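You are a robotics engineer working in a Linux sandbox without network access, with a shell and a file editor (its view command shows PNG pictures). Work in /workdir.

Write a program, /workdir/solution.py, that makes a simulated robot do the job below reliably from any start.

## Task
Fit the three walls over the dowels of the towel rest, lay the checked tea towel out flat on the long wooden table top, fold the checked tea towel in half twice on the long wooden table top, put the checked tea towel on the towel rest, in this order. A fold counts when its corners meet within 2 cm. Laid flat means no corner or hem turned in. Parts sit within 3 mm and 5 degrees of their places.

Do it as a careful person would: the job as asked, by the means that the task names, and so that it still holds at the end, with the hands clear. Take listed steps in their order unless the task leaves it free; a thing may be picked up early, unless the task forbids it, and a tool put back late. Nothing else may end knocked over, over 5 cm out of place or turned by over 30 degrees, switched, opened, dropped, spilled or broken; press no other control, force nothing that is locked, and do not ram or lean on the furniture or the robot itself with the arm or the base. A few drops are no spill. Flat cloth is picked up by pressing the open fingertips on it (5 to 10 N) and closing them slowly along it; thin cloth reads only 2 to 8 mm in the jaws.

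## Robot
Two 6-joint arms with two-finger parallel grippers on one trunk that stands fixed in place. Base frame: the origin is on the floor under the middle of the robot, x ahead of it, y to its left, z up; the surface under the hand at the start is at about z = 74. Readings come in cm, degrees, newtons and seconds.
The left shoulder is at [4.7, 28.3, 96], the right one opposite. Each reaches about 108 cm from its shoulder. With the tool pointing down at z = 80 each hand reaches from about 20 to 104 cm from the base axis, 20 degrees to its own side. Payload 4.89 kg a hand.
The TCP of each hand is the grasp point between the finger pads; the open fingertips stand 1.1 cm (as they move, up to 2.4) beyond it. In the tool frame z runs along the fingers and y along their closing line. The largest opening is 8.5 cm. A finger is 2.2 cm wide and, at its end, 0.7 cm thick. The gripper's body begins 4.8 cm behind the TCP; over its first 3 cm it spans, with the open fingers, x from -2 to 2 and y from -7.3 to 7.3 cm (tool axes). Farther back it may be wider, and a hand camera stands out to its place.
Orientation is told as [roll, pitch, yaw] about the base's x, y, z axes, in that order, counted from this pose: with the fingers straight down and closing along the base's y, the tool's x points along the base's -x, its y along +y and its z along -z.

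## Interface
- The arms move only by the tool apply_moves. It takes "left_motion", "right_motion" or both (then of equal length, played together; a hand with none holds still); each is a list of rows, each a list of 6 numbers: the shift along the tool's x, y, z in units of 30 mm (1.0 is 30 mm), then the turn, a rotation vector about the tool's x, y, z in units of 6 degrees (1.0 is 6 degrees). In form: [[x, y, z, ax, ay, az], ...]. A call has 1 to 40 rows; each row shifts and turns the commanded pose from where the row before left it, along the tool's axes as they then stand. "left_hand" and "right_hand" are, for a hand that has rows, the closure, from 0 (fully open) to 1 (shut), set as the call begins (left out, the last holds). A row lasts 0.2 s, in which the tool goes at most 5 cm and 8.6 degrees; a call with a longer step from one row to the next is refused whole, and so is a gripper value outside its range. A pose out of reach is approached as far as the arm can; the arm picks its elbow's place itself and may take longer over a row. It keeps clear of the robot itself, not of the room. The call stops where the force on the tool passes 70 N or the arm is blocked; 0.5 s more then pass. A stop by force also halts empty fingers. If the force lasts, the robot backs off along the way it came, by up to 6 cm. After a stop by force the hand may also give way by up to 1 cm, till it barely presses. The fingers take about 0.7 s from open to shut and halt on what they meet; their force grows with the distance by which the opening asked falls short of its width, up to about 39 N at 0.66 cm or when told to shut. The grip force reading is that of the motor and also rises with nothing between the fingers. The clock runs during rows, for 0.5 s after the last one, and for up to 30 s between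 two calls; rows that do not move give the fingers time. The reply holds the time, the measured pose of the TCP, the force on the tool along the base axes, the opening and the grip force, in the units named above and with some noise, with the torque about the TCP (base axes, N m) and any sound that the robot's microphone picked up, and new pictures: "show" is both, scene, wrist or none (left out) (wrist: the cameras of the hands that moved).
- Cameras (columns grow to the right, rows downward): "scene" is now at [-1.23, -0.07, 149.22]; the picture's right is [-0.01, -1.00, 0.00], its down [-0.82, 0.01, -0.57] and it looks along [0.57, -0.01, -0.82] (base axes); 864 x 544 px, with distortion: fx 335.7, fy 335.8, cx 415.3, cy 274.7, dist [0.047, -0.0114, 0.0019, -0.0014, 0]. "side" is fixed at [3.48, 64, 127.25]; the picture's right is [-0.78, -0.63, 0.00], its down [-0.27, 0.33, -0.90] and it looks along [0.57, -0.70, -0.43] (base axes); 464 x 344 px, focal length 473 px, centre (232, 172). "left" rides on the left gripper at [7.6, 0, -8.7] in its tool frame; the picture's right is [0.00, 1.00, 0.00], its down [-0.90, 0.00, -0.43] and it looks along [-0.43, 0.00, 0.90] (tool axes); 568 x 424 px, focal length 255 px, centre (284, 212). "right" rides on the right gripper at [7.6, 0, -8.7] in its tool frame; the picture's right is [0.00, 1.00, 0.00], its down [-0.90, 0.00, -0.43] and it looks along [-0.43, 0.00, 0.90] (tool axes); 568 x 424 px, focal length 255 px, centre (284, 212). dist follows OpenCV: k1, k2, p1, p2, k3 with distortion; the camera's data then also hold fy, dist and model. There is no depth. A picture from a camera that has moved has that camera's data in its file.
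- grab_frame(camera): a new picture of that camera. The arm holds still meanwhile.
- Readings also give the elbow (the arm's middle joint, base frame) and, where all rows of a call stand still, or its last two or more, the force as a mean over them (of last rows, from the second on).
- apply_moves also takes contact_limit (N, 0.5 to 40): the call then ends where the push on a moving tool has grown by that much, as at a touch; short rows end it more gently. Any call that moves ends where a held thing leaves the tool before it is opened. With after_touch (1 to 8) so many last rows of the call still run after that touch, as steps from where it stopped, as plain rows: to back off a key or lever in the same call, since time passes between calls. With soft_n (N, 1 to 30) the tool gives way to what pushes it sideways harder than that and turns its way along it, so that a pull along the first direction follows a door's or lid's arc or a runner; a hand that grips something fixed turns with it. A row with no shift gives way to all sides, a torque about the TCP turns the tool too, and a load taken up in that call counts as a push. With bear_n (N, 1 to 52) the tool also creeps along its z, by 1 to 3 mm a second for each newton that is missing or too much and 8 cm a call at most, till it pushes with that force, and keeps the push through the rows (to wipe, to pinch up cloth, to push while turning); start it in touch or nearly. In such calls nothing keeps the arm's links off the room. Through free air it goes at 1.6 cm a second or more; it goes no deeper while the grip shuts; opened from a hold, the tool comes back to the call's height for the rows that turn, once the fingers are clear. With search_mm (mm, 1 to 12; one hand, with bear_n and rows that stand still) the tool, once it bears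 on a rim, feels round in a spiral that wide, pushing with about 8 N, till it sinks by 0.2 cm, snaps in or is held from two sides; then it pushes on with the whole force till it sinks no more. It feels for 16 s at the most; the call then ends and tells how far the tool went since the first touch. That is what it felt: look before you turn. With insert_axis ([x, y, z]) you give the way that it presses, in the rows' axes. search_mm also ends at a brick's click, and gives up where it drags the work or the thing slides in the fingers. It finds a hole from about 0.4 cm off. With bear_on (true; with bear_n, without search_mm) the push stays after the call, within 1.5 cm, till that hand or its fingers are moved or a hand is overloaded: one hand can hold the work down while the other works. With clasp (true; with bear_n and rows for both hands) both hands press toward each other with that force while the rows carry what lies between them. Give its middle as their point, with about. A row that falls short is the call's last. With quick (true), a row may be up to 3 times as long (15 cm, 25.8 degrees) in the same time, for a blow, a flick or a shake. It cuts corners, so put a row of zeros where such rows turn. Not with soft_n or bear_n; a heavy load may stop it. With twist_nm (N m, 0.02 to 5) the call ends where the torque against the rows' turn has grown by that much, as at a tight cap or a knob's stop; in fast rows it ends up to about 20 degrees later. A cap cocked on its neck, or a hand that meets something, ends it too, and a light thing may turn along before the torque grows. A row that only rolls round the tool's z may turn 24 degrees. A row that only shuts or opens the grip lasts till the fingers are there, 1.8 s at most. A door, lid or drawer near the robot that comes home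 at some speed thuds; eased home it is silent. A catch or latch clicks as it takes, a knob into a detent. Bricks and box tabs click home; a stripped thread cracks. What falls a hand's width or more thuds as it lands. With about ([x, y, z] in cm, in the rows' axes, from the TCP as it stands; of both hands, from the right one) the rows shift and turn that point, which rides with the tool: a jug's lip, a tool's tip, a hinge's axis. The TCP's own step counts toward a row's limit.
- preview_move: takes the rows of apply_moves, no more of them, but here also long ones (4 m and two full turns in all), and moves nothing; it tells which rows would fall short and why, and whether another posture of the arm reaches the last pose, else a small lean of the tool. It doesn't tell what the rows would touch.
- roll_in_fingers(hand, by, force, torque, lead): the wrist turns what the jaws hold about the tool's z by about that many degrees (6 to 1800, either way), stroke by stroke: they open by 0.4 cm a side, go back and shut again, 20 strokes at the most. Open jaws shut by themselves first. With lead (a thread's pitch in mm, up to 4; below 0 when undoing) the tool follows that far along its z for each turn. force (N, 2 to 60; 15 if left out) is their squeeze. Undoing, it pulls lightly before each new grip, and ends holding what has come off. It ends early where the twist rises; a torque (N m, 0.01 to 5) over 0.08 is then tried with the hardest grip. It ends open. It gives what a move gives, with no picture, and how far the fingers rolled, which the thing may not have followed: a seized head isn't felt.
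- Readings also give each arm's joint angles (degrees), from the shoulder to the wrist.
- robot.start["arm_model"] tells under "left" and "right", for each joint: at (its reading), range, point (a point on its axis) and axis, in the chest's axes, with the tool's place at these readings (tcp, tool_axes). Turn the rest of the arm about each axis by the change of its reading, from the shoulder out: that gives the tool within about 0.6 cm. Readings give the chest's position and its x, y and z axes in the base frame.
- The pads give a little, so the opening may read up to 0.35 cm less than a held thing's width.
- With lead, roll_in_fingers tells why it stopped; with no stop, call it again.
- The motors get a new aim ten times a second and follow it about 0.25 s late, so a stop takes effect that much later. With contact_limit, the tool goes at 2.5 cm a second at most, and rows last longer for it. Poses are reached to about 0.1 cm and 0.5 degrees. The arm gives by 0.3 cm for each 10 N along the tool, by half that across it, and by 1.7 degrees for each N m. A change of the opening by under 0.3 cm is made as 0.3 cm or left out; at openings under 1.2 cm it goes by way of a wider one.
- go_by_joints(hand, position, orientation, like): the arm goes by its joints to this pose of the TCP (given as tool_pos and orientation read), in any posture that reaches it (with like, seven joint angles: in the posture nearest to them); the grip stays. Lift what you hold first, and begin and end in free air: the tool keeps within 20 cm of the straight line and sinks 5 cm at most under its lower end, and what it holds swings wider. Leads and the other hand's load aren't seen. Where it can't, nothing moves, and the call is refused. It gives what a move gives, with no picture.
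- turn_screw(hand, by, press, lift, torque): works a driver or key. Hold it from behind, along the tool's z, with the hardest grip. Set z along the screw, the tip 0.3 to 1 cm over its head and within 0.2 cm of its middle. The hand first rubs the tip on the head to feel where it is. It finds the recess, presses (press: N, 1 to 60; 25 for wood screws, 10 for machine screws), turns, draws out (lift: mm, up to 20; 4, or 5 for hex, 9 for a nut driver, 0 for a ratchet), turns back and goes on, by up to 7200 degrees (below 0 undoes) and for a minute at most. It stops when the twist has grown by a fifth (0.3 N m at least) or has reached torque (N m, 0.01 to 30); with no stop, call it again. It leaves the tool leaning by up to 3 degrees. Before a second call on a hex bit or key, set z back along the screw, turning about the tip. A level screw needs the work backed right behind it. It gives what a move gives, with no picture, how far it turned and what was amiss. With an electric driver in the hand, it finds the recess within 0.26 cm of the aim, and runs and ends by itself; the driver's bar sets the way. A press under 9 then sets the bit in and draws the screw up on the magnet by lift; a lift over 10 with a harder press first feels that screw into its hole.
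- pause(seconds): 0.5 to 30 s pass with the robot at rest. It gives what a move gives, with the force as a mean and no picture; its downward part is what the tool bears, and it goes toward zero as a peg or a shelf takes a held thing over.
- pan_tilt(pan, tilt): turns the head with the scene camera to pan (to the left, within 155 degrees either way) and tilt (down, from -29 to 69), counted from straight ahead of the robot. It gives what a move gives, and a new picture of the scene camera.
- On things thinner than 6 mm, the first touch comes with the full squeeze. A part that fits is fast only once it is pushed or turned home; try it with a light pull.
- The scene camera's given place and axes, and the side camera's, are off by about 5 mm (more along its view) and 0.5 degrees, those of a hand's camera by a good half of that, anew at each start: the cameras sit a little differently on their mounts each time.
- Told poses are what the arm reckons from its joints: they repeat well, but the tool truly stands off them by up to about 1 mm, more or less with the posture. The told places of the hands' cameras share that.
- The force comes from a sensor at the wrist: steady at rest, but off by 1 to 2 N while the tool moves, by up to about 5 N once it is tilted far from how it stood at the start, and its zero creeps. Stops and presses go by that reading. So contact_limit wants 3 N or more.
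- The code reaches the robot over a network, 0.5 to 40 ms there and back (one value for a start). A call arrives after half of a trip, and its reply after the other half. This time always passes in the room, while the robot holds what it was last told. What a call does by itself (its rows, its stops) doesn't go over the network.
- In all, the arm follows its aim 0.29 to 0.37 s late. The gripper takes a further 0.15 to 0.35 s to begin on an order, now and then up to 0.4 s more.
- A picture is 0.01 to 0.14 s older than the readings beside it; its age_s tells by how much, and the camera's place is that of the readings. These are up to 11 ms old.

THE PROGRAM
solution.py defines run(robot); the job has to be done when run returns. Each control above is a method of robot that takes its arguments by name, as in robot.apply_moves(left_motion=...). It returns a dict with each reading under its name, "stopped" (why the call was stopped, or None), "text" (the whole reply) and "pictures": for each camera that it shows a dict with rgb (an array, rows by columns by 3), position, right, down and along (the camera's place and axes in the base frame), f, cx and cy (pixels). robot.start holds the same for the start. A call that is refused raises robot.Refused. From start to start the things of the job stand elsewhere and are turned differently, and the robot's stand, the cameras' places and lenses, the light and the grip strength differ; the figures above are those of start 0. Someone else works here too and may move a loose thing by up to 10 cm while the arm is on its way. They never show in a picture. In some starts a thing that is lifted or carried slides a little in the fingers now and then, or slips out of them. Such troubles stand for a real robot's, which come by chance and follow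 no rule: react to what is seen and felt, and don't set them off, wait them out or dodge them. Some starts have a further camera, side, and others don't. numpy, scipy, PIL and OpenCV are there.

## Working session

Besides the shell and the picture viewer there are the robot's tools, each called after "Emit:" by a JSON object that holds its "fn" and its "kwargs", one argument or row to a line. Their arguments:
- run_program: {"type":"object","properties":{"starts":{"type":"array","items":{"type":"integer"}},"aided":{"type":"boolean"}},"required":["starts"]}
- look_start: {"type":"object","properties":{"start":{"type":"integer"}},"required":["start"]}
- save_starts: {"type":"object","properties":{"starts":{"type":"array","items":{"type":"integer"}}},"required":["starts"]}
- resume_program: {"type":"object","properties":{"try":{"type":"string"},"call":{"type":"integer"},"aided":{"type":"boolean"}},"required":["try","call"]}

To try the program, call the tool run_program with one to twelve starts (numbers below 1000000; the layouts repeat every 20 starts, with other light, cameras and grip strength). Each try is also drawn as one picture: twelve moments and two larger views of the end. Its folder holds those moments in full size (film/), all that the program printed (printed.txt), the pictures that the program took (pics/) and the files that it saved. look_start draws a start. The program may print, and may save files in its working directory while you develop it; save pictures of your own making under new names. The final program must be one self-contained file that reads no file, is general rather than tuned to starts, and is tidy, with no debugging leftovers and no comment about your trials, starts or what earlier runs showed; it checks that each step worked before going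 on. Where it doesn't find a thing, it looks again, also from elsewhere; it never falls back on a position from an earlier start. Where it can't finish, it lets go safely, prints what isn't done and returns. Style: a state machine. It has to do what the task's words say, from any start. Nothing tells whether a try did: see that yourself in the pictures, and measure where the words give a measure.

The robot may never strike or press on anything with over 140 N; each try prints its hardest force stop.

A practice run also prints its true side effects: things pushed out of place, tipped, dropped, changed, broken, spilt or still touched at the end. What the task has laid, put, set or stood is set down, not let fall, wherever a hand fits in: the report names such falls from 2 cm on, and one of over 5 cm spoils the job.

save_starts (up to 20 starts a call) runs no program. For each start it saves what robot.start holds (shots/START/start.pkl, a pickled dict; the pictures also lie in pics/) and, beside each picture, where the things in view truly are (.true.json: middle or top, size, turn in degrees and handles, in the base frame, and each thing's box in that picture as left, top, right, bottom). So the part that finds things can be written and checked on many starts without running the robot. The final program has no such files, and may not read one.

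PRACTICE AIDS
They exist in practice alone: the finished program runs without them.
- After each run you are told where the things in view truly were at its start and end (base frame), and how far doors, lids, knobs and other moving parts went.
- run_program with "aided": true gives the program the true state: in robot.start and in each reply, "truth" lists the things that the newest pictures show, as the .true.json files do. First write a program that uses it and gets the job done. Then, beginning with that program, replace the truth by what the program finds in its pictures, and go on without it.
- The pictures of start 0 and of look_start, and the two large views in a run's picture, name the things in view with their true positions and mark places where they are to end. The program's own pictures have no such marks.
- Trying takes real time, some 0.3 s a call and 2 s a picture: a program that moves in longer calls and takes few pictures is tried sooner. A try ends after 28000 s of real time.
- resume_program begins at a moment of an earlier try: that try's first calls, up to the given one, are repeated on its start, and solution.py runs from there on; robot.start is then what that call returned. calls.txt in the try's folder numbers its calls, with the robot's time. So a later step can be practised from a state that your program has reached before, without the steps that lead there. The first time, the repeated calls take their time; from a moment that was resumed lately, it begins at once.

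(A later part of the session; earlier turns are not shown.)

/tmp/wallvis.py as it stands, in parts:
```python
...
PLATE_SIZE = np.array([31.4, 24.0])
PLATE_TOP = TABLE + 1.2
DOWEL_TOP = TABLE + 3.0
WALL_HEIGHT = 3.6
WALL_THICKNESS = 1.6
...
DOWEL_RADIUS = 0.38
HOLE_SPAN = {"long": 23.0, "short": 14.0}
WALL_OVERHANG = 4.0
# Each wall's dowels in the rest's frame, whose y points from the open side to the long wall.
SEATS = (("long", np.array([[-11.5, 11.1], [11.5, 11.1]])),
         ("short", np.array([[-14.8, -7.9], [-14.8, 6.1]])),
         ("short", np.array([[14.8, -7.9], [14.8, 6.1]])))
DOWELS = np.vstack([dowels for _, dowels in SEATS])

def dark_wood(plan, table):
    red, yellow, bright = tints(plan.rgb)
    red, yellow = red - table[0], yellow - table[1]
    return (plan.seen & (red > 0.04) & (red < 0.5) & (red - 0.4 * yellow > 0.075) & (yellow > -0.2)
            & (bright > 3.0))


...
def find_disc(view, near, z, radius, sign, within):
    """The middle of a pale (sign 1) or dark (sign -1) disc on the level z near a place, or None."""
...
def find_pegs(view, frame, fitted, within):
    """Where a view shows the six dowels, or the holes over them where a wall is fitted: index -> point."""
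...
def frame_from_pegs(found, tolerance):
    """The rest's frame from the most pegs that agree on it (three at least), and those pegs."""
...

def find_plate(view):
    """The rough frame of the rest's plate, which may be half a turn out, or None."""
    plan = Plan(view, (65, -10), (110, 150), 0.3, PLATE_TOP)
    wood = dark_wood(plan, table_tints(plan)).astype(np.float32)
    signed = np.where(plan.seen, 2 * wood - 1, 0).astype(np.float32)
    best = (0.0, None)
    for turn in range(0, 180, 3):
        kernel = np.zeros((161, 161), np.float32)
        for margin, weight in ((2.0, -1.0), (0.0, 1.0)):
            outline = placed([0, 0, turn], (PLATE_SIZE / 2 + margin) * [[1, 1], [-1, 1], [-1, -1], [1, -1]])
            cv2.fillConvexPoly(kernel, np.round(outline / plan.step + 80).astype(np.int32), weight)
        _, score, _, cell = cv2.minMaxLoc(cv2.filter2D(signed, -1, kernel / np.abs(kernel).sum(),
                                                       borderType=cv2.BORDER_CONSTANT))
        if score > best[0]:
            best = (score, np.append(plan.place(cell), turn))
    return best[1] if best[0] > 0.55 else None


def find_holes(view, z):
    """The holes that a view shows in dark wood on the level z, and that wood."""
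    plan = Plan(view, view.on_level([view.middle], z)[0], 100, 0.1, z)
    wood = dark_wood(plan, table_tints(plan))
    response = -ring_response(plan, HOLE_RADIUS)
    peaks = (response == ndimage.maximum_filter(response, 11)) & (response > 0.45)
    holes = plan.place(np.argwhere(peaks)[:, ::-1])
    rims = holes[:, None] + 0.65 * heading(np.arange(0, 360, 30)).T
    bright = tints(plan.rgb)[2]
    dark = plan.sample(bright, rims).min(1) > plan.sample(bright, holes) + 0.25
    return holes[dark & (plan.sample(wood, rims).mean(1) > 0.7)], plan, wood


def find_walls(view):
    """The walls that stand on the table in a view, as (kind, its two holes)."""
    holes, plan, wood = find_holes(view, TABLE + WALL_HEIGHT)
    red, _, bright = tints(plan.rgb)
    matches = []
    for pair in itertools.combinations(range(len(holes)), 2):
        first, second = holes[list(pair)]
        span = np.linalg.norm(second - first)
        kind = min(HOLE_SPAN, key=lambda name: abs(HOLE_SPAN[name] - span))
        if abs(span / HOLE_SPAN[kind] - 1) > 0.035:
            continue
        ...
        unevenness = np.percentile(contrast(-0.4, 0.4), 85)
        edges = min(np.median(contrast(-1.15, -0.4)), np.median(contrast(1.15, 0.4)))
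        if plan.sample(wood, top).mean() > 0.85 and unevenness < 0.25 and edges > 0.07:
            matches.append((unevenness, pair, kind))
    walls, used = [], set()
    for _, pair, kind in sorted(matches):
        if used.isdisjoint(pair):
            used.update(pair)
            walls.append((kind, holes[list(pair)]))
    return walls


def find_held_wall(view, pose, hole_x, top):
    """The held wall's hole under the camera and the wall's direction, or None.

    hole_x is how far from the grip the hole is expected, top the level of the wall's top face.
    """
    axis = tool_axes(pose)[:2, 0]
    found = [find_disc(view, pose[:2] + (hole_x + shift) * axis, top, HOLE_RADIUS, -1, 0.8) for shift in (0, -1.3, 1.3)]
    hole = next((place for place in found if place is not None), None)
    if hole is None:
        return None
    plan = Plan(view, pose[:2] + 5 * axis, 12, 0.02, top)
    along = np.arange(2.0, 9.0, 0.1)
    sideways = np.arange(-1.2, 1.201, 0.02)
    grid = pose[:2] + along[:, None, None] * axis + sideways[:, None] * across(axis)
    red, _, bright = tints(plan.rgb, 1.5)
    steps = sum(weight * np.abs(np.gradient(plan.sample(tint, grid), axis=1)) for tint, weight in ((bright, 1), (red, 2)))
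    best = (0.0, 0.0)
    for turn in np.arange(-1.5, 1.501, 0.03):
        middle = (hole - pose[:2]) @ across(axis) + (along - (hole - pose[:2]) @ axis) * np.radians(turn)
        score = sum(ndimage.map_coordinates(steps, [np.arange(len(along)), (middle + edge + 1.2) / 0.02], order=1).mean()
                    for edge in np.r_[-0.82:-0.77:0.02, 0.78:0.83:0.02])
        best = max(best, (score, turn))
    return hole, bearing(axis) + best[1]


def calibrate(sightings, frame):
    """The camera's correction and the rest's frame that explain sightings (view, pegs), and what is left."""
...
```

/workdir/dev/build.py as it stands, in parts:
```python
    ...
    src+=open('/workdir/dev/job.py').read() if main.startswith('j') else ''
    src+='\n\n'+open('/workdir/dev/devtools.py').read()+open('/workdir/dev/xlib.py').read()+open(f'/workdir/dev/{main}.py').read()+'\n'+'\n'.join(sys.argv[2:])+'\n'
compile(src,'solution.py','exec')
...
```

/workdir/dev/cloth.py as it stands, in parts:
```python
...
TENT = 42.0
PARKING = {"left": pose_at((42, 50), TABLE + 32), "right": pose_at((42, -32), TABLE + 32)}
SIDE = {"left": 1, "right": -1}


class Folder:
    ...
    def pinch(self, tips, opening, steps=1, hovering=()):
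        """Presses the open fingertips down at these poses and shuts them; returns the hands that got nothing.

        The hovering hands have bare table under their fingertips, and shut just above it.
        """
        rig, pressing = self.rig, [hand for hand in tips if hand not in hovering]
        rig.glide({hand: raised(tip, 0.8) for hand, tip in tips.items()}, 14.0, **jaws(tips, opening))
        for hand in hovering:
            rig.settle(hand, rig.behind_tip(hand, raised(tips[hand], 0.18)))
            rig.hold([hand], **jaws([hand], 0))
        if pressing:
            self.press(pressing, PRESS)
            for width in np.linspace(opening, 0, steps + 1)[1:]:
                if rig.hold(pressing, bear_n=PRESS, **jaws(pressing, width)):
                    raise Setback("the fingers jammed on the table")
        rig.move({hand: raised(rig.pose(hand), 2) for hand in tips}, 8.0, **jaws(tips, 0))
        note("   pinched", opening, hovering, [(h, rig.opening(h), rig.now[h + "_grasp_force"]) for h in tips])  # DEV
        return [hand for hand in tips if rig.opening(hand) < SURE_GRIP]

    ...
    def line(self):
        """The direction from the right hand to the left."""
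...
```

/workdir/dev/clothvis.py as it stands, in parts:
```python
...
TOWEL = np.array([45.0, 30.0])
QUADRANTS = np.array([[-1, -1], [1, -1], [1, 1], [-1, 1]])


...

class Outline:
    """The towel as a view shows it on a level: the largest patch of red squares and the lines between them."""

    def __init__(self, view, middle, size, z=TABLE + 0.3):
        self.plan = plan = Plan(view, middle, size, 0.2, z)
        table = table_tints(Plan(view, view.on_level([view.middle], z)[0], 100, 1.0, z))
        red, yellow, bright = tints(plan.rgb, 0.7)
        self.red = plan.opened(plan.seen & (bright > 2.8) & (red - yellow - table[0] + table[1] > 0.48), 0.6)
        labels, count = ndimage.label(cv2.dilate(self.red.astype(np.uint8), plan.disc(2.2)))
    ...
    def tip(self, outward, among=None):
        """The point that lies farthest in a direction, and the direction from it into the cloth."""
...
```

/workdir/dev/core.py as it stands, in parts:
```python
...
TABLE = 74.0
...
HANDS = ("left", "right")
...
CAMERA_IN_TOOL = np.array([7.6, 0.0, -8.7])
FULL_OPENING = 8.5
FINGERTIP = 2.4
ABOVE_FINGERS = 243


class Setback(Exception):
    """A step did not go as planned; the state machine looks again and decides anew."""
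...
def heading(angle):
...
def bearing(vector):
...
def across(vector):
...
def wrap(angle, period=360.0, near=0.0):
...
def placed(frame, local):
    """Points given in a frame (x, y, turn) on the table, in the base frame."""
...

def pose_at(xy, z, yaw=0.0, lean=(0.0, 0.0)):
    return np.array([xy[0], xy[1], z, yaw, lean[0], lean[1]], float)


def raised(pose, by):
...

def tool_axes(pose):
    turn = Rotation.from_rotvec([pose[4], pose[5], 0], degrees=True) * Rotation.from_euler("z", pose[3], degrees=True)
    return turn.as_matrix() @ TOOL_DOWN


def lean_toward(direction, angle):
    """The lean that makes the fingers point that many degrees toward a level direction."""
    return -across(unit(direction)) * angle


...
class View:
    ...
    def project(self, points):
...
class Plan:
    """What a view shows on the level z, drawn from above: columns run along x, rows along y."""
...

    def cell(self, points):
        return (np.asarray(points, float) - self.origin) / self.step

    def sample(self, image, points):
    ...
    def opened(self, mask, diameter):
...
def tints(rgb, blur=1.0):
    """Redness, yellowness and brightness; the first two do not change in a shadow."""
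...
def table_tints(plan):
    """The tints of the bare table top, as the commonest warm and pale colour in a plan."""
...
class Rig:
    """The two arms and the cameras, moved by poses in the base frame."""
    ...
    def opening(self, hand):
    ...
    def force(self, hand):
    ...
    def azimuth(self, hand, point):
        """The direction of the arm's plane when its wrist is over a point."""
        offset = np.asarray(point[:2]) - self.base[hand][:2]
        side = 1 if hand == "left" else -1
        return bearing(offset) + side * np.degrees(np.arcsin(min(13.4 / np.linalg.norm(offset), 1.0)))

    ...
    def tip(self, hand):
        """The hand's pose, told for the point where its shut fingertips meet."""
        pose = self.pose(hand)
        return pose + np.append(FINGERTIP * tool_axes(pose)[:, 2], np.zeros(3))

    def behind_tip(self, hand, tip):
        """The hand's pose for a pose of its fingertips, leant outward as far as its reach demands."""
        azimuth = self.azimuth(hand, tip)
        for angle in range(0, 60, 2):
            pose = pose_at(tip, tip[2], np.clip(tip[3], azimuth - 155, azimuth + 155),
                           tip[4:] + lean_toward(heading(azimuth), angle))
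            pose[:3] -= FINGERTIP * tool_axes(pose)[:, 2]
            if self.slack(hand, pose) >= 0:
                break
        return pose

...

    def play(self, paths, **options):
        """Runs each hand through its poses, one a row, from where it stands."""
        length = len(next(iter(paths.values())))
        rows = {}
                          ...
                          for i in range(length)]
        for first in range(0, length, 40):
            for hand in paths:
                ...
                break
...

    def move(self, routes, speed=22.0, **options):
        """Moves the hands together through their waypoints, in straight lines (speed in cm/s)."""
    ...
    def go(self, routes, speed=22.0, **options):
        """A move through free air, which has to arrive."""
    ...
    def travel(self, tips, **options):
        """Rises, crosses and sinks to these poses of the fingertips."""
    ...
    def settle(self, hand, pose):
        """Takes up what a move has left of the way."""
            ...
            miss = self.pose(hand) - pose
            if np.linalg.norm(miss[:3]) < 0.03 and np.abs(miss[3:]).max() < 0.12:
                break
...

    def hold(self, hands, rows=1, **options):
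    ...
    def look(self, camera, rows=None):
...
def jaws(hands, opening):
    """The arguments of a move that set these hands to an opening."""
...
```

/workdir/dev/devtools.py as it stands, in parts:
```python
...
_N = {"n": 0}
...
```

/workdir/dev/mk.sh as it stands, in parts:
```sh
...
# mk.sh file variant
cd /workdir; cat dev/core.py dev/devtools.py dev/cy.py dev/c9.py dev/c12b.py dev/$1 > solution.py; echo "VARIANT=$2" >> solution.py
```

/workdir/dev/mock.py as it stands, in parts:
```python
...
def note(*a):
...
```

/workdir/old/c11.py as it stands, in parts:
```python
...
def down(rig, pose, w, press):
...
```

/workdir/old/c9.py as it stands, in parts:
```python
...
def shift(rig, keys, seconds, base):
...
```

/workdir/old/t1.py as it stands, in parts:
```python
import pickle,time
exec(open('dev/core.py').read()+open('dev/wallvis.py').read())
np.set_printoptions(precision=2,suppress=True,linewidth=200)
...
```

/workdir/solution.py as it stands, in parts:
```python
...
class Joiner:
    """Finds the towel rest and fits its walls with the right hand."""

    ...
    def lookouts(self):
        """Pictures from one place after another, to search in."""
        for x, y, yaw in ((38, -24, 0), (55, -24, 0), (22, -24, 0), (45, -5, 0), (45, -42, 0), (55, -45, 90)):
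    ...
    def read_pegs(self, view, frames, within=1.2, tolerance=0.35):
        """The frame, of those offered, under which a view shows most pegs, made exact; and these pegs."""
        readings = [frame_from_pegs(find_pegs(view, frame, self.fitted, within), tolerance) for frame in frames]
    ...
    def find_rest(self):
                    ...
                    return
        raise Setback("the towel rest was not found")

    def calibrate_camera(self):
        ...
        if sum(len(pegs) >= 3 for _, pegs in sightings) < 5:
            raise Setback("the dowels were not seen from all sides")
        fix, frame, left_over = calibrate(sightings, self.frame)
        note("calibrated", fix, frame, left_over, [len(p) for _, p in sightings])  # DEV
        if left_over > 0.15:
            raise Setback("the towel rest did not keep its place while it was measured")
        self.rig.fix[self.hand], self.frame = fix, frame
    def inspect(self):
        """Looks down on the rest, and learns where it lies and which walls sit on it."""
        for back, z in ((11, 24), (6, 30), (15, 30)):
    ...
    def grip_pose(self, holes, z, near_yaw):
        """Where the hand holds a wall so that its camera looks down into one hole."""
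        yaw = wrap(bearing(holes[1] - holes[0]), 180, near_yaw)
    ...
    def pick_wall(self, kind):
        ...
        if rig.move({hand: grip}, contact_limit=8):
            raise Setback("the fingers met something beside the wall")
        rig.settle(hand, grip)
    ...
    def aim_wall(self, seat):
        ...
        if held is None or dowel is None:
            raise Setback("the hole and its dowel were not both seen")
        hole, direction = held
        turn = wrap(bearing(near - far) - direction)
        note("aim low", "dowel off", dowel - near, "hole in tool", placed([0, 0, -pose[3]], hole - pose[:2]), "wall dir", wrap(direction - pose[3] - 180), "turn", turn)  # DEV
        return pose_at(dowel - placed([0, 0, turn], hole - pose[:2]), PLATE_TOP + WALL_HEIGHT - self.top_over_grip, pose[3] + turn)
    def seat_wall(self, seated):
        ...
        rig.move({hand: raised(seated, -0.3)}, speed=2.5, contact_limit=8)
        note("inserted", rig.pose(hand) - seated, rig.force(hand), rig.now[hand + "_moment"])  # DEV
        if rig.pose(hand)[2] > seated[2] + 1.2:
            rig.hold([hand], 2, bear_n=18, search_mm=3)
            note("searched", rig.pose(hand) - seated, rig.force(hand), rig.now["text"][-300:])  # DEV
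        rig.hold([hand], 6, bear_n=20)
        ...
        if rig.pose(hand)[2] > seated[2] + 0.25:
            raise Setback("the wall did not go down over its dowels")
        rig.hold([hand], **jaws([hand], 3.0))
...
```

View /workdir/v/a.png

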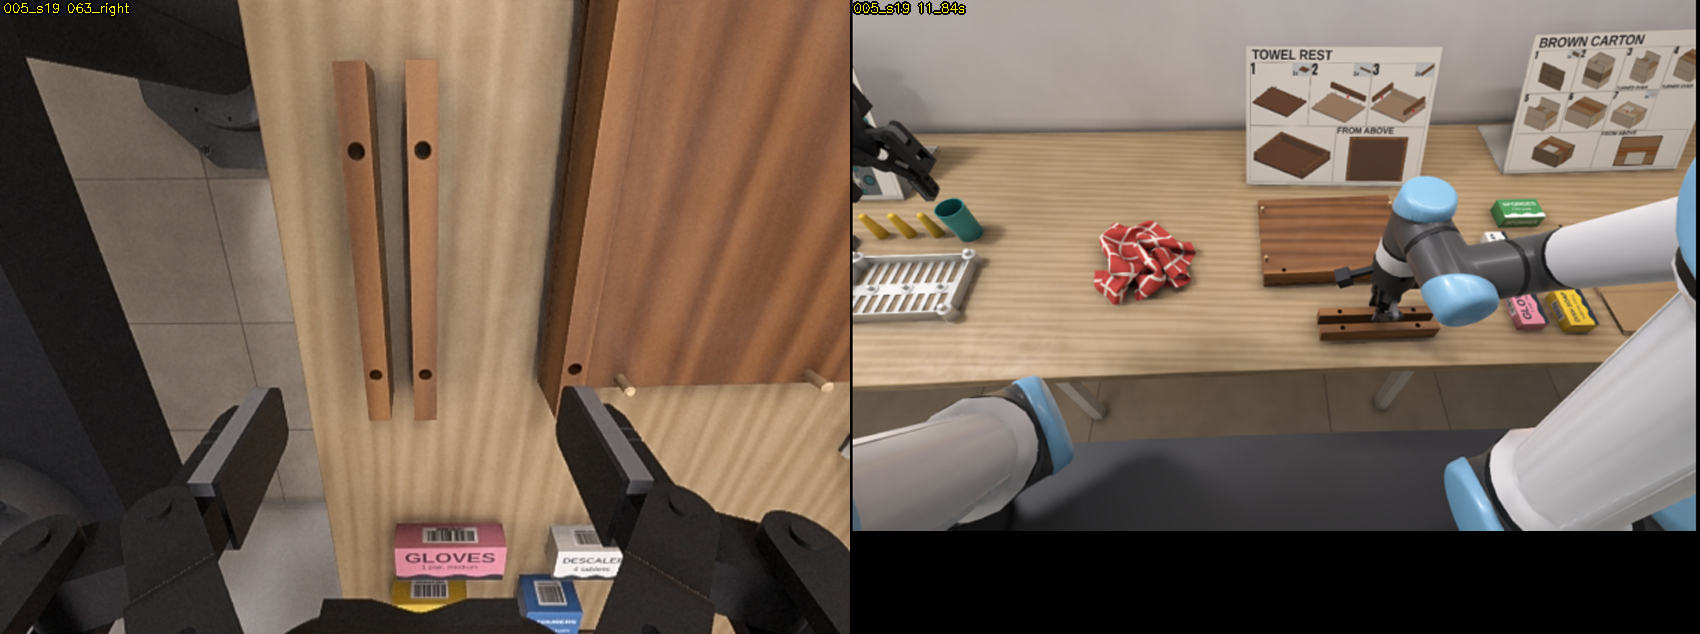

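```bash
cd /workdir; cp -r dev old/dev_0945; python3 - <<'E'
import re
p='dev/core.py'; s=open(p).read()
s=s.replace('''ABOVE_FINGERS = 243
''','''FINGER_THICKNESS = 1.3
ABOVE_FINGERS = 243
SIDE = {"left": 1, "right": -1}
PARKING = {"left": np.array([42, 50, TABLE + 32, 0, 0, 0]), "right": np.array([42, -32, TABLE + 32, 0, 0, 0])}
''')
s=s.replace('''        side = 1 if hand == "left" else -1
        return bearing(offset) + side * np''','''        return bearing(offset) + SIDE[hand] * np''')
old=s[s.index('    def play(self'):s.index('        for first in range(0, length, 40):')]
new='''    def rows(self, hand, path):
        """The steps in the tool's axes that take a hand through these poses, from where it stands."""
        poses = [self.pose(hand)] + list(path)
        axes = [tool_axes(pose) for pose in poses]
        return [np.r_[axes[i].T @ (poses[i + 1] - poses[i])[:3] / 3.0,
                      Rotation.from_matrix(axes[i].T @ axes[i + 1]).as_rotvec(degrees=True) / 6.0].tolist()
                for i in range(len(path))]

    def reaches(self, hand, pose):
        """Whether a hand can come down to a pose from above."""
        rows = self.rows(hand, [(self.pose(hand) + raised(pose, 14)) / 2, raised(pose, 14), pose])
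        return "fall short" not in self.robot.preview_move(**{hand + "_motion": rows})["text"]

    def play(self, paths, **options):
        """Runs each hand through its poses, one a row."""
        length = len(next(iter(paths.values())))
        rows = {hand: self.rows(hand, path) for hand, path in paths.items()}
'''
s=s.replace(old,new)
s=s.replace('''            if np.linalg.norm(miss[:3]) < 0.03 and np.abs(miss[3:]).max() < 0.12:''','''            if np.linalg.norm(miss[:3]) < 0.06 and np.abs(miss[3:]).max() < 0.22:''')
s=s.replace('''def pose_at(xy''','''def seen_from(frame, points):
    """Points given in the base frame, in a frame (x, y, turn) on the table."""
    return placed([0, 0, -frame[2]], np.asarray(points)[..., :2] - frame[:2])


def pose_at(xy''')
s=s.replace('''def tool_axes(pose):''','''def shifted(pose, by):
    return pose + np.array([by[0], by[1], 0, 0, 0, 0])


def tool_axes(pose):''')
s=s.replace('''def lean_toward(''','''def advanced(pose, by):
    """A pose moved along its fingers."""
    return pose + np.append(by * tool_axes(pose)[:, 2], np.zeros(3))


def lean_toward(''')
s=s.replace('''        pose = self.pose(hand)
        return pose + np.append(FINGERTIP * tool_axes(pose)[:, 2], np.zeros(3))
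''','''        return advanced(self.pose(hand), FINGERTIP)
''')
s=s.replace('''            pose = pose_at(tip, tip[2], np.clip(tip[3], azimuth - 155, azimuth + 155),
                           tip[4:] + lean_toward(heading(azimuth), angle))
            pose[:3] -= FINGERTIP * tool_axes(pose)[:, 2]
''','''            pose = advanced(pose_at(tip, tip[2], np.clip(tip[3], azimuth - 155, azimuth + 155),
                                    tip[4:] + lean_toward(heading(azimuth), angle)), -FINGERTIP)
''')
open(p,'w').write(s)

p='dev/wallvis.py'; s=open(p).read()
old=s[s.index('def find_plate(view):'):s.index('def find_holes')]
new='''def find_rectangle(plan, mask, size, margin):
    """The frame of the rectangle of this size that a mask fills best within a bare margin, and how well (up to 1)."""
    signed = np.where(plan.seen, 2.0 * mask - 1, 0).astype(np.float32)
    reach = int((np.linalg.norm(size) / 2 + 1.5 * margin) / plan.step) + 1
    best = (0.0, None)
    for turn in range(0, 180, 3):
        kernel = np.zeros((2 * reach + 1, 2 * reach + 1), np.float32)
        for rim, weight in ((margin, -1.0), (0.0, 1.0)):
            outline = placed([0, 0, turn], (np.asarray(size) / 2 + rim) * QUADRANTS)
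            cv2.fillConvexPoly(kernel, np.round(outline / plan.step + reach).astype(np.int32), weight)
        _, score, _, cell = cv2.minMaxLoc(cv2.filter2D(signed, -1, kernel / np.abs(kernel).sum(),
                                                       borderType=cv2.BORDER_CONSTANT))
        if score > best[0]:
            best = (score, np.append(plan.place(cell), turn))
    return best[1], best[0]


def find_plate(view):
    """The rough frame of the rest's plate, which may be half a turn out, or None."""
    plan = Plan(view, (65, -10), (110, 150), 0.3, PLATE_TOP)
    frame, score = find_rectangle(plan, dark_wood(plan, table_tints(plan)), PLATE_SIZE, 2.0)
    return frame if score > 0.55 else None


def find_table_edge(view, rest):
    """How far ahead the table's near edge lies, between the robot and the rest."""
    plan = Plan(view, ((rest[0] - 14 + 13) / 2, 5), (rest[0] - 14 - 13, 70), 0.25, TABLE)
    _, yellow, bright = tints(plan.rgb)
    profile = np.median(bright + yellow, axis=0)
    return float(plan.place([np.argmax(profile[6:] - profile[:-6]) + 3, 0])[0])


'''
s=s.replace(old,new)
s=s.replace('''WALL_OVERHANG = 4.0
''','''WALL_OVERHANG = 4.0
''')
s=s.replace('''def dark_wood(plan''','''class Wall:
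    """A wall of a kind, placed by the two points over its holes."""

    def __init__(self, kind, holes):
        self.kind, self.holes = kind, np.asarray(holes)
        self.frame = np.append(self.holes.mean(0), bearing(self.holes[1] - self.holes[0]))
        self.middle = self.frame[:2]
        self.length = HOLE_SPAN[kind] + 2 * WALL_OVERHANG

    @classmethod
    def at(cls, kind, frame):
        return cls(kind, placed(frame, [[-HOLE_SPAN[kind] / 2, 0], [HOLE_SPAN[kind] / 2, 0]]))

    def spine(self):
        return placed(self.frame, np.outer(np.linspace(-0.5, 0.5, 41), [self.length, 0]))

    def distance(self, points):
        """How far points lie from the wall's middle line."""
        return np.linalg.norm(np.maximum(np.abs(seen_from(self.frame, points)) - [self.length / 2, 0], 0), axis=-1)


def off_plate(rest, points):
    """How far points lie outside the rest's plate; inside it is below zero."""
    return np.max(np.abs(seen_from(rest, points)) - PLATE_SIZE / 2, axis=-1)


def dark_wood(plan''')
s=s.replace('''def find_walls(view):
    """The walls that stand on the table in a view, as (kind, its two holes)."""
    holes, plan, wood = find_holes(view, TABLE + WALL_HEIGHT)''','''def find_walls(view, floor=TABLE):
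    """The walls that stand upright on a level in a view."""
    holes, plan, wood = find_holes(view, floor + WALL_HEIGHT)''')
s=s.replace("walls.append((kind, holes[list(pair)]))","walls.append(Wall(kind, holes[list(pair)]))")
open(p,'w').write(s)
p='dev/core.py'; s=open(p).read()
s=s.replace('''SIDE = {"left"''','''QUADRANTS = np.array([[-1, -1], [1, -1], [1, 1], [-1, 1]])
SIDE = {"left"''')
s=s.replace('''    def cell(self, points):''','''    def places(self):
        return self.place(np.dstack(np.indices(self.seen.shape)[::-1]))

    def cell(self, points):''')
open(p,'w').write(s)
p='dev/clothvis.py'; s=open(p).read()
s=s[:s.index('QUADRANTS =')]+'\n\n'+s[s.index('class Outline'):]
open(p,'w').write(s)
E
head -12 dev/clothvis.py
cat > dev/walls.py <<'E'


# ---------------------------------------------------------------- fitting the walls

GRIP_LEVEL = TABLE + 3.8
CLEARANCE = 0.9
RIGHT_ASIDE = pose_at((48, -66), TABLE + 32)
# Where the camera stands (before the rest, beside it, height) and the hand's yaw, to measure the camera's mount.
CALIBRATION_VIEWS = ((18, 0, 33, 0), (5, 9, 29, 0), (12, -8, 18, 0), (13, 2, 18, 90), (5, 4, 30, 90),
                     (5, -4, 30, -90), (13, -2, 18, -90))


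class Joiner:
    """Finds the towel rest and fits its walls with the right hand."""

    def __init__(self, rig):
        self.rig = rig
        self.frame = self.edge = None
        self.fitted = set()
        self.in_order = None
        self.home = None

    # ---- looking

    def look_from(self, eye, height, yaw=0.0, hand="right"):
        """A picture with a hand's camera over the place eye."""
        x, y = np.asarray(eye) + CAMERA_IN_TOOL[0] * heading(yaw)
        self.rig.travel({hand: pose_at((max(x, 32), y), TABLE + height, yaw)}, **jaws([hand], FULL_OPENING))
        return self.rig.look(hand)

    def lookouts(self):
        """Pictures from one place after another, to search in."""
        for eye in ((45, -24), (26, -24), (35, -3), (35, -45), (62, -40), (62, -8)):
            yield self.look_from(eye, 36)

    def read_pegs(self, view, frames):
        """The frame, of those offered, under which a view shows most pegs, made exact; and these pegs."""
        readings = [frame_from_pegs(find_pegs(view, frame, self.fitted, 1.2), 0.35) for frame in frames]
        return max(readings, key=lambda reading: len(reading[1]))

    def find_rest(self):
        """Finds the plate, which way round it lies, and the table's edge before it."""
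        self.rig.travel(PARKING, **jaws(HANDS, FULL_OPENING))
        scene = self.rig.look("scene")
        for view in itertools.chain([scene], self.lookouts()):
            rough = find_plate(view)
            for back, height in ((13, 25), (7, 31)) if rough is not None else ():
                view = self.look_from(rough[:2] - [back, 0], height)
                closer = find_plate(view)
                rough = rough if closer is None else closer
                frame, pegs = self.read_pegs(view, [rough, rough + [0, 0, 180]])
                if len(pegs) >= 5:
                    self.frame = frame
                    self.edge = self.edge or find_table_edge(scene, frame)
                    return
        raise Setback("the towel rest was not found")

    def calibrate_camera(self, hand):
        """Learns how a hand's camera really sits from the pegs, seen from several sides."""
        rig, sightings = self.rig, []
        rig.travel({"right": RIGHT_ASIDE} if hand == "left" else {"left": PARKING["left"]})
        for back, beside, height, yaw in CALIBRATION_VIEWS:
            view = self.look_from(placed([*self.frame[:2], yaw], [-back, beside]), height, yaw, hand)
            sightings.append((view, self.read_pegs(view, [self.frame])[1]))
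        rig.travel({hand: PARKING[hand]})
        if sum(len(pegs) >= 3 for _, pegs in sightings) < 5:
            raise Setback("the dowels were not seen from all sides")
        fix, frame, left_over = calibrate(sightings, self.frame)
        note("calibrated", hand, fix, frame, left_over, [len(p) for _, p in sightings])  # DEV
        if left_over > 0.15:
            raise Setback("the towel rest did not keep its place while it was measured")
        rig.fix[hand], self.frame = fix, frame

    def inspect(self):
        """Looks down on the rest, and learns where it lies and which walls sit on it."""
        holes, dowels = {}, {}
        for back, height in ((7, 27), (13, 23), (1, 31)):
            view = self.look_from(self.frame[:2] - [back, 0], height)
            holes = {**find_pegs(view, self.frame, range(3), 1.0), **holes}
            dowels = {**find_pegs(view, self.frame, (), 1.0), **dowels}
            covered = {seat for seat in range(3) if {2 * seat, 2 * seat + 1} <= set(holes)}
            frame, pegs = frame_from_pegs({**dowels, **{i: holes[i] for i in holes if i // 2 in covered}}, 0.25)
            note("inspect", frame, list(pegs), covered, frame is not None and np.round([np.linalg.norm(placed(frame, DOWELS[i]) - p[:2]) for i, p in pegs.items()], 2))  # DEV
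            if len(pegs) == 6:
                break
        if len(pegs) < 4:
            self.frame = None
            raise Setback("the towel rest is not where it was")
        self.frame, self.fitted = frame, {seat for seat in covered if {2 * seat, 2 * seat + 1} <= set(pegs)}

    def seated(self, seat):
        return Wall(SEATS[seat][0], placed(self.frame, SEATS[seat][1]))

    def standing(self, view):
        """The walls that a view shows upright on the table, clear of the rest."""
        return [wall for wall in find_walls(view) if off_plate(self.frame, wall.spine()).min() > 0.5]

    def count_walls(self):
        """The loose walls that stand on the table, and the kinds of those that are missing."""
        walls, missing = [], [SEATS[seat][0] for seat in range(3) if seat not in self.fitted]
        before_rest = (self.look_from(self.frame[:2] - back, 26) for back in ([26, 0], [22, 10], [22, -10]))
        for view in itertools.chain(before_rest, [] if self.in_order else self.lookouts()):
            for wall in self.standing(view):
                if wall.kind in missing and all(other.distance(wall.middle) > 1.2 for other in walls):
                    walls.append(wall)
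                    missing.remove(wall.kind)
            if not missing:
                break
        return walls, missing

    def overview(self):
        """The rest and the table before it, seen from high up and from the same place as last time."""
        eye = self.frame[:2] - [17, 0] if self.in_order is None else self.in_order[0]
        return eye, Plan(self.look_from(eye, 40), eye + [3, 0], (64, 84), 0.25, TABLE + 2.8)

    # ---- one wall from the table to its dowels

    def fit_next_wall(self):
        """Fits the next wall, or first stands a wall up where the hand can take it."""
        walls, missing = self.count_walls()
        note("walls", [(w.kind, w.frame) for w in walls], missing)  # DEV
        if missing:
            return self.retrieve(missing[0], walls)
        self.in_order = self.overview()
        seat = min(set(range(3)) - self.fitted)
        wall = min((wall for wall in walls if wall.kind == SEATS[seat][0]),
                   key=lambda wall: np.linalg.norm(wall.middle - self.frame[:2]))
        others = [other for other in walls if other is not wall]
        if not self.rig.reaches("right", self.grip_pose(wall, GRIP_LEVEL, -80)):
            return self.shift(wall, others, WALL_THICKNESS)
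        top_over_grip = self.pick(wall, others)
        for _ in range(3):
            if self.insert(self.aim(seat, top_over_grip)):
                return self.let_go("right")
        raise Setback("the wall did not go down over its dowels")

    @staticmethod
    def grip_pose(wall, z, near_yaw):
        """Where the hand holds a wall so that its camera looks down into one hole."""
        yaw = wrap(wall.frame[2], 180, near_yaw)
        return pose_at(wall.middle - max(HOLE_SPAN[wall.kind] / 2 - 8.3, 0) * heading(yaw), z, yaw)

    def lift(self):
        """How far a wall is raised to pass over the others."""
        return WALL_HEIGHT + CLEARANCE + (PLATE_TOP - TABLE if self.fitted else 0)

    def holds(self, hand, width=WALL_THICKNESS):
        return width - 0.3 < self.rig.opening(hand) < width + 0.25

    def carry(self, hand, route):
        self.rig.go({hand: route}, 12.0)
        if self.rig.opening(hand) < WALL_THICKNESS - 0.3:
            raise Setback("the wall slipped out of the fingers")

    def pick(self, wall, others):
        """Takes a wall off the table; returns how far its top then lies over the grip."""
        rig = self.rig
        rig.travel({"right": self.grip_pose(wall, TABLE + 15, -80)})
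        close = [seen for seen in self.standing(rig.look("right")) if np.linalg.norm(seen.middle - wall.middle) < 1.2]
        if not close:
            raise Setback("the wall is not where it was seen")
        grip = self.grip_pose(close[0], GRIP_LEVEL, -80)
        gap = min([other.distance(grip) - WALL_THICKNESS for other in others] + [4.0])
        rig.go({"right": raised(grip, 2.9)}, **jaws(["right"], np.clip(WALL_THICKNESS + gap - FINGER_THICKNESS, 2.05, 3.2)))
        rig.settle("right", raised(grip, 2.9))
        if rig.move({"right": grip}, 2.5, contact_limit=8):
            raise Setback("the fingers met something beside the wall")
        rig.hold(["right"], **jaws(["right"], 0))
        if not self.holds("right"):
            raise Setback("the wall did not come into the fingers")
        self.home = rig.pose("right")
        self.carry("right", raised(self.home, self.lift()))
        return TABLE + WALL_HEIGHT - self.home[2]

    def aim(self, seat, top_over_grip):
        """Carries the held wall beside its dowels, sights hole and dowel, and returns the pose that seats it."""
        rig, place = self.rig, self.seated(seat)
        grip = self.grip_pose(place, GRIP_LEVEL + self.lift(), -80 if place.kind == "long" else 10)
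        inward = across(heading(grip[3]))
        self.carry("right", shifted(grip, 3 * inward * np.sign(inward @ (self.frame[:2] - place.middle))))
        view, pose = rig.look("right"), rig.pose("right")
        near, far = sorted(place.holes, key=lambda dowel: dowel @ heading(grip[3]))
        held = find_held_wall(view, pose, np.linalg.norm(near - grip[:2]), pose[2] + top_over_grip)
        dowel = find_disc(view, near, DOWEL_TOP, DOWEL_RADIUS, 1, 0.6)
        if held is None or dowel is None:
            raise Setback("the hole and its dowel were not both seen")
        hole, direction = held
        turn = wrap(bearing(near - far) - direction)
        note("aim", "dowel off", dowel - near, "hole in tool", placed([0, 0, -pose[3]], hole - pose[:2]), "wall dir", wrap(direction - pose[3] - 180), "turn", turn)  # DEV
        return pose_at(dowel - placed([0, 0, turn], hole - pose[:2]), PLATE_TOP + WALL_HEIGHT - top_over_grip, pose[3] + turn)

    def insert(self, seated):
        """Lowers the held wall over its dowels and presses it home; lifts it again if it does not go down."""
        rig = self.rig
        above = raised(seated, rig.pose("right")[2] - seated[2])
        over = raised(seated, DOWEL_TOP - PLATE_TOP + 0.8)
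        self.carry("right", [above, over])
        rig.settle("right", over)
        rig.move({"right": raised(seated, -0.3)}, 2.5, contact_limit=8)
        note("inserted", rig.pose("right") - seated, rig.force("right"), rig.now["right_moment"])  # DEV
        if self.holds("right") and rig.pose("right")[2] > seated[2] + 1.0:
            rig.hold(["right"], 2, bear_n=18, search_mm=3)
            note("searched", rig.pose("right") - seated, rig.force("right"))  # DEV
        if not self.holds("right"):
            raise Setback("the wall slipped out of the fingers")
        rig.hold(["right"], 6, bear_n=20)
        note("pressed", rig.pose("right") - seated, rig.force("right"), rig.now["right_moment"])  # DEV
        if rig.pose("right")[2] > seated[2] + 1.0:
            self.carry("right", above)
            return False
        return True

    def let_go(self, hand):
        """Opens the fingers a little and draws them back."""
        rig, self.home = self.rig, None
        rig.hold([hand], **jaws([hand], min(rig.opening(hand) + 0.7, FULL_OPENING)))
        rig.go({hand: advanced(rig.pose(hand), -8)}, 12.0)

    def set_down(self, hand, pose):
        """Carries the held wall over a pose and lowers it until it stands."""
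        rig, here = self.rig, self.rig.pose(hand)
        level = max(here[2], pose[2] + self.lift())
        self.carry(hand, [raised(here, level - here[2]), raised(pose, level - pose[2]), raised(pose, 2.5)])
        rig.move({hand: raised(pose, -1.5)}, 2.5, contact_limit=4)
        self.let_go(hand)

    def put_back(self):
        """Sets a wall that is still in the fingers down on the table, and frees the hands."""
        for hand in HANDS:
            if self.home is not None and self.rig.now[hand + "_grasp_force"] > 5 and self.rig.opening(hand) > 1:
                self.set_down(hand, self.home)
        self.home = None
        self.rig.travel({hand: raised(self.rig.tip(hand), max(TABLE + 14 - self.rig.tip(hand)[2], 0)) for hand in HANDS})
        self.rig.travel({"left": PARKING["left"]})
E
```

```text
# ---------------------------------------------------------------- seeing the towel

TOWEL = np.array([45.0, 30.0])


class Outline:
    """The towel as a view shows it on a level: the largest patch of red squares and the lines between them."""

    def __init__(self, view, middle, size, z=TABLE + 0.3):
        self.plan = plan = Plan(view, middle, size, 0.2, z)
```

```bash
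cd /workdir; python3 - <<'E'
p='dev/walls.py'; s=open(p).read()
s=s.replace('''        return eye, Plan(self.look_from(eye, 40), eye + [3, 0], (64, 84), 0.25, TABLE + 2.8)''','''        return eye, self.look_from(eye, 40)''')
s=s.replace('''            return self.shift(wall, others, WALL_THICKNESS)''','''            return self.shift(wall, others, WALL_THICKNESS, self.in_order[1])''')
s=s.replace('''RIGHT_ASIDE =''','''NEAR_LEANS = ((0, 0), (0, 14), (-18, 16), (-24, 24))
RIGHT_ASIDE =''')
s+='''
    # ---- walls that have fallen or stand too near

    def retrieve(self, kind, standing):
        """Looks for a wall that no longer stands on the table, and stands it there."""
        if self.in_order is None:
            raise Setback(f"the {kind} wall was not found")
        _, view = self.overview()
        wall = find_stray(view, self.in_order[1], self.frame, standing, kind)
        if wall is None:
            raise Setback(f"the {kind} wall was not found")
        known = standing + [self.seated(seat) for seat in self.fitted]
        yaw = wrap(wall.frame[2], 180, -40)
        close = self.look_from(wall.middle - 8 * heading(yaw), 17, yaw)
        upright = [seen for seen in find_walls(close, self.floor_at(wall.middle)) if seen.kind == kind
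                   and wall.distance(seen.middle) < 3 and all(other.distance(seen.middle) > 1 for other in known)]
        keep("stray", self, view, close, wall, upright, standing)  # DEV
        if upright:
            return self.shift(upright[0], standing, WALL_THICKNESS, view)
        for other in standing:
            if other.distance(wall.middle) < (WALL_HEIGHT + WALL_THICKNESS) / 2 + FINGER_THICKNESS + 0.6:
                return self.shift(other, [third for third in standing if third is not other], WALL_THICKNESS, view)
        return self.shift(wall, standing, WALL_HEIGHT, view)

    def floor_at(self, point):
        return PLATE_TOP if off_plate(self.frame, point) < 0 else TABLE

    def finger_room(self, wall, others, width):
        """Where along and beside a wall's middle the open fingers have most room, and how wide they then open."""
        upright = others + [self.seated(seat) for seat in self.fitted]
        dowels = placed(self.frame, DOWELS)
        widest = width / 2 + (0.7 if width == WALL_THICKNESS else 2.2)
        distances = np.arange(width / 2 + 0.2, widest + FINGER_THICKNESS, 0.1)

        def room(along, side):
            points = placed(wall.frame, np.dstack(np.meshgrid(along + np.linspace(-1.3, 1.3, 5), side * distances)))
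            taken = np.linalg.norm(points[:, :, None] - dowels, axis=-1).min(-1) < 0.6
            taken |= (off_plate(self.frame, points) < 0) & (self.floor_at(wall.middle) == TABLE)
            for other in upright:
                taken |= other.distance(points) < WALL_THICKNESS / 2 + 0.1
            first = distances[taken.any(1)].min(initial=distances[-1])
            return max(first - FINGER_THICKNESS, distances[0])

        along = max((0, -1.5, 1.5, -3, 3), key=lambda along: min(room(along, 1), room(along, -1)) - 0.02 * abs(along))
        return along, (room(along, 1) - room(along, -1)) / 2, room(along, 1) + room(along, -1)

    def shift(self, wall, others, width, view):
        """Takes a wall that is this wide from above, and stands it on a free place before the rest."""
        rig, floor = self.rig, self.floor_at(wall.middle)
        along, beside, opening = self.finger_room(wall, others, width)
        yaw = wrap(wall.frame[2], 180, -40)
        spot = placed(wall.frame, [along, beside])
        grips = (advanced(pose_at(spot, floor + 0.3 + np.radians(max(np.abs(lean))) * (opening / 2 + 1), yaw, lean),
                          -FINGERTIP) for lean in NEAR_LEANS)
        grip = next((grip for grip in grips if rig.reaches("right", grip)), None)
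        if grip is None:
            raise Setback("a wall is out of reach")
        rig.go({"right": raised(grip, 14)}, **jaws(["right"], opening + 0.05 * np.abs(grip[4:]).max()))
        rig.go({"right": raised(grip, 5)})
        rig.settle("right", raised(grip, 5))
        if rig.move({"right": grip}, 2.5, contact_limit=4):
            rig.move({"right": raised(rig.pose("right"), 0.3)}, 5.0)
        note("shift", wall.frame, width, along, beside, opening, rig.pose("right") - grip)  # DEV
        rig.move({"right": shifted(rig.pose("right"), placed([0, 0, wall.frame[2]], [0, -beside]))}, 2.5, **jaws(["right"], 0))
        rig.hold(["right"], **jaws(["right"], 0))
        note("closed", rig.opening("right"), rig.force("right"))  # DEV
        lying = self.holds("right", WALL_HEIGHT)
        if not (lying or self.holds("right")):
            self.let_go("right")
            raise Setback("the wall did not come squarely into the fingers")
        place = find_free_place(view, self.frame, self.edge, wall)
        ahead = (placed(wall.frame, [along, 0]) - wall.middle) @ heading(yaw)
        self.home = pose_at(placed(place, [ahead, 0]), rig.pose("right")[2] - floor + TABLE, place[2])
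        if lying:
            self.stand_up(place, ahead)
        self.set_down("left" if lying else "right", self.home)
        rig.travel({"left": PARKING["left"]})

    def stand_up(self, place, ahead):
        """Turns a wall that was taken lying by a quarter, as the left hand takes it over from the right."""
        rig, here = self.rig, self.rig.pose("right")
        self.carry("right", raised(here, self.lift() + 1))
        spot = np.array([max(place[0], 40) + 6.5, place[1] + 10])
        giver = pose_at(spot, TABLE + 11, 0, lean_toward([0, 1], 45))
        core = advanced(giver, -0.5)
        taker = advanced(pose_at(core[:2] - [6.5, 0], core[2], 0, lean_toward([0, -1], 45)), 0.6 - FINGERTIP)
        self.carry("right", advanced(giver, -FINGERTIP))
        rig.go({"left": [raised(advanced(taker, -16), 6), advanced(taker, -8)]}, **jaws(["left"], 5.0))
        rig.go({"left": taker}, 8.0)
        rig.hold(["left"], **jaws(["left"], 0))
        note("handover", rig.opening("left"), rig.opening("right"), rig.force("left"), rig.force("right"))  # DEV
        if not self.holds("left"):
            rig.hold(["left"], **jaws(["left"], 5.0))
            rig.go({"left": advanced(taker, -12)})
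            rig.travel({"left": PARKING["left"]})
            raise Setback("the left hand did not get the wall")
        self.let_go("right")
        self.home = pose_at(placed(place, [ahead - 6.5, 0]), TABLE + WALL_HEIGHT / 2 - 0.6 + FINGERTIP, place[2])
        rig.travel({"right": RIGHT_ASIDE})
'''
open(p,'w').write(s)
p='dev/wallvis.py'; s=open(p).read()
s=s.replace('''def find_held_wall(''','''def find_stray(view, earlier, rest, standing, kind):
    """The wall that shows as new dark wood against an earlier view from the same place, or None."""
    plan, before = (Plan(each, rest[:2] - [12, 0], (64, 84), 0.25, TABLE + 2.6) for each in (view, earlier))
    change = sum(weight * np.abs(now - then - np.median(now - then))
                 for now, then, weight in zip(tints(plan.rgb), tints(before.rgb), (2, 0, 1)))
    mask = (change > 0.12) & dark_wood(plan, table_tints(plan))
    for wall in standing:
        mask &= wall.distance(plan.places()) > 1.8
    frame, _ = find_rectangle(plan, mask, (HOLE_SPAN[kind] + 2 * WALL_OVERHANG, 3.0), 1.0)
    wall = None if frame is None else Wall.at(kind, frame)
    return wall if wall is not None and mask[wall.distance(plan.places()) < 1.5].mean() > 0.3 else None


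def find_free_place(view, rest, edge, wall):
    """The frame of a bare strip of table before the rest, on which a wall can be stood."""
    plan = Plan(view, rest[:2] - [20, 0], (32, 70), 0.25, TABLE)
    red, yellow, _ = tints(plan.rgb)
    table, places = table_tints(plan), plan.places()
    taken = plan.opened((np.abs(red - table[0]) > 0.08) | (np.abs(yellow - table[1]) > 0.15), 0.8)
    taken = (taken & (wall.distance(places) > 3.0) & (places[..., 0] > edge + 3)) | (off_plate(rest, places) < 0)
    room = ndimage.distance_transform_edt(~taken) * plan.step
    front = [*rest[:2], wrap(rest[2], 180, -90)]

    def merit(frame):
        spine = Wall.at(wall.kind, frame).spine()
        return (min(plan.sample(room, spine).min(), spine[:, 0].min() - edge - 1, 4.0) - max(30 - frame[0], 0)
                - 0.03 * np.linalg.norm(frame[:2] - rest[:2] - [-18, 6]))

    return max((np.append(placed(front, [along, -before]), front[2])
                for along in np.arange(-12, 9, 2.0) for before in np.arange(14.5, 26, 0.5)), key=merit)


def find_held_wall(''')
open(p,'w').write(s)
p='dev/devtools.py'; s=open(p).read()
s+='''def keep(tag, joiner, view, close, wall, upright, standing):
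    _N["n"] += 1
    truth = [t for t in getattr(joiner.rig, "truth", []) if "wall" in t["name"]]
    note("stray", wall.kind, wall.frame, "upright", [w.frame for w in upright], [(t["name"][0], t["centre"], t["yaw"], t["tilt"]) for t in truth])
    _pickle.dump(dict(view=view.picture, earlier=joiner.in_order[1].picture, close=close.picture, fix=joiner.rig.fix["right"], rest=joiner.frame, edge=joiner.edge, fitted=joiner.fitted, kind=wall.kind, standing=[(w.kind, w.holes) for w in standing], truth=truth), open("stray_%03d.pkl" % _N["n"], "wb"))
    im = close.rgb[..., ::-1].copy()
    for w, c in [(wall, (0, 255, 0))] + [(u, (255, 0, 0)) for u in upright]:
        q = close.project(np.c_[w.spine()[[0, -1]], [TABLE + 2.6] * 2]).astype(int); cv2.line(im, tuple(q[0]), tuple(q[1]), c, 1)
    cv2.imwrite("sk_%03d_stray.png" % _N["n"], im)
'''
open(p,'w').write(s)
p='dev/cloth.py'; s=open(p).read()
s=s.replace('''PARKING = {"left": pose_at((42, 50), TABLE + 32), "right": pose_at((42, -32), TABLE + 32)}
SIDE = {"left": 1, "right": -1}
''','')
open(p,'w').write(s)
E
cat > dev/w2.py <<'E'
_aim, _pick = Joiner.aim, Joiner.pick
_DROP = {"todo": set(), "rng": None}
def _aim2(self, seat, top):
    if seat in _DROP["todo"]:
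        _DROP["todo"].discard(seat)
        rig, place = self.rig, self.seated(seat)
        grip = self.grip_pose(place, GRIP_LEVEL + self.lift(), -80 if place.kind == "long" else 10)
        inward = across(heading(grip[3]))
        goal = shifted(grip, 3 * inward * np.sign(inward @ (self.frame[:2] - place.middle)))
        here = rig.pose("right"); f = _DROP["rng"].uniform(0, 1)
        step = (goal - here) / max(np.linalg.norm((goal - here)[:3]) / 2.4, abs(goal[3] - here[3]) / 8)
        start = here + f * (goal - here) - 2 * step * min(1, 4 * f)
        rig.go({"right": start}, 12.0)
        rig.play({"right": [start + step * k for k in (1, 2, 3)]}, **jaws(["right"], 2.8))
        note("DROPPED", seat, f, rig.pose("right"))
        raise Setback("dev drop")
    return _aim(self, seat, top)
Joiner.aim = _aim2
def run(robot):
    rig = Rig(robot); j = Joiner(rig)
    _DROP["rng"] = np.random.default_rng(int(robot.start["pictures"]["scene"]["rgb"][::7, ::7].sum()) + SEED)
    _DROP["todo"] = set(DROPS)
    calibrated, setbacks = [], 0
    while setbacks < MAXSET:
        try:
            if j.frame is None: j.find_rest(); note("rest", j.frame, j.edge)
            for hand in CAL:
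                if hand not in calibrated: j.calibrate_camera(hand); calibrated.append(hand)
            j.inspect()
            if len(j.fitted) == 3: break
            j.fit_next_wall()
        except Setback as e:
            note("SETBACK", e); setbacks += 1
            try: j.put_back()
            except Setback as e: note("AGAIN", e)
    print("fitted", j.fitted, "setbacks", setbacks)
DROPS, SEED, CAL, MAXSET = (), 0, ("left", "right"), 5
E
python3 dev/build.py w2
```

```text
(no output)
```

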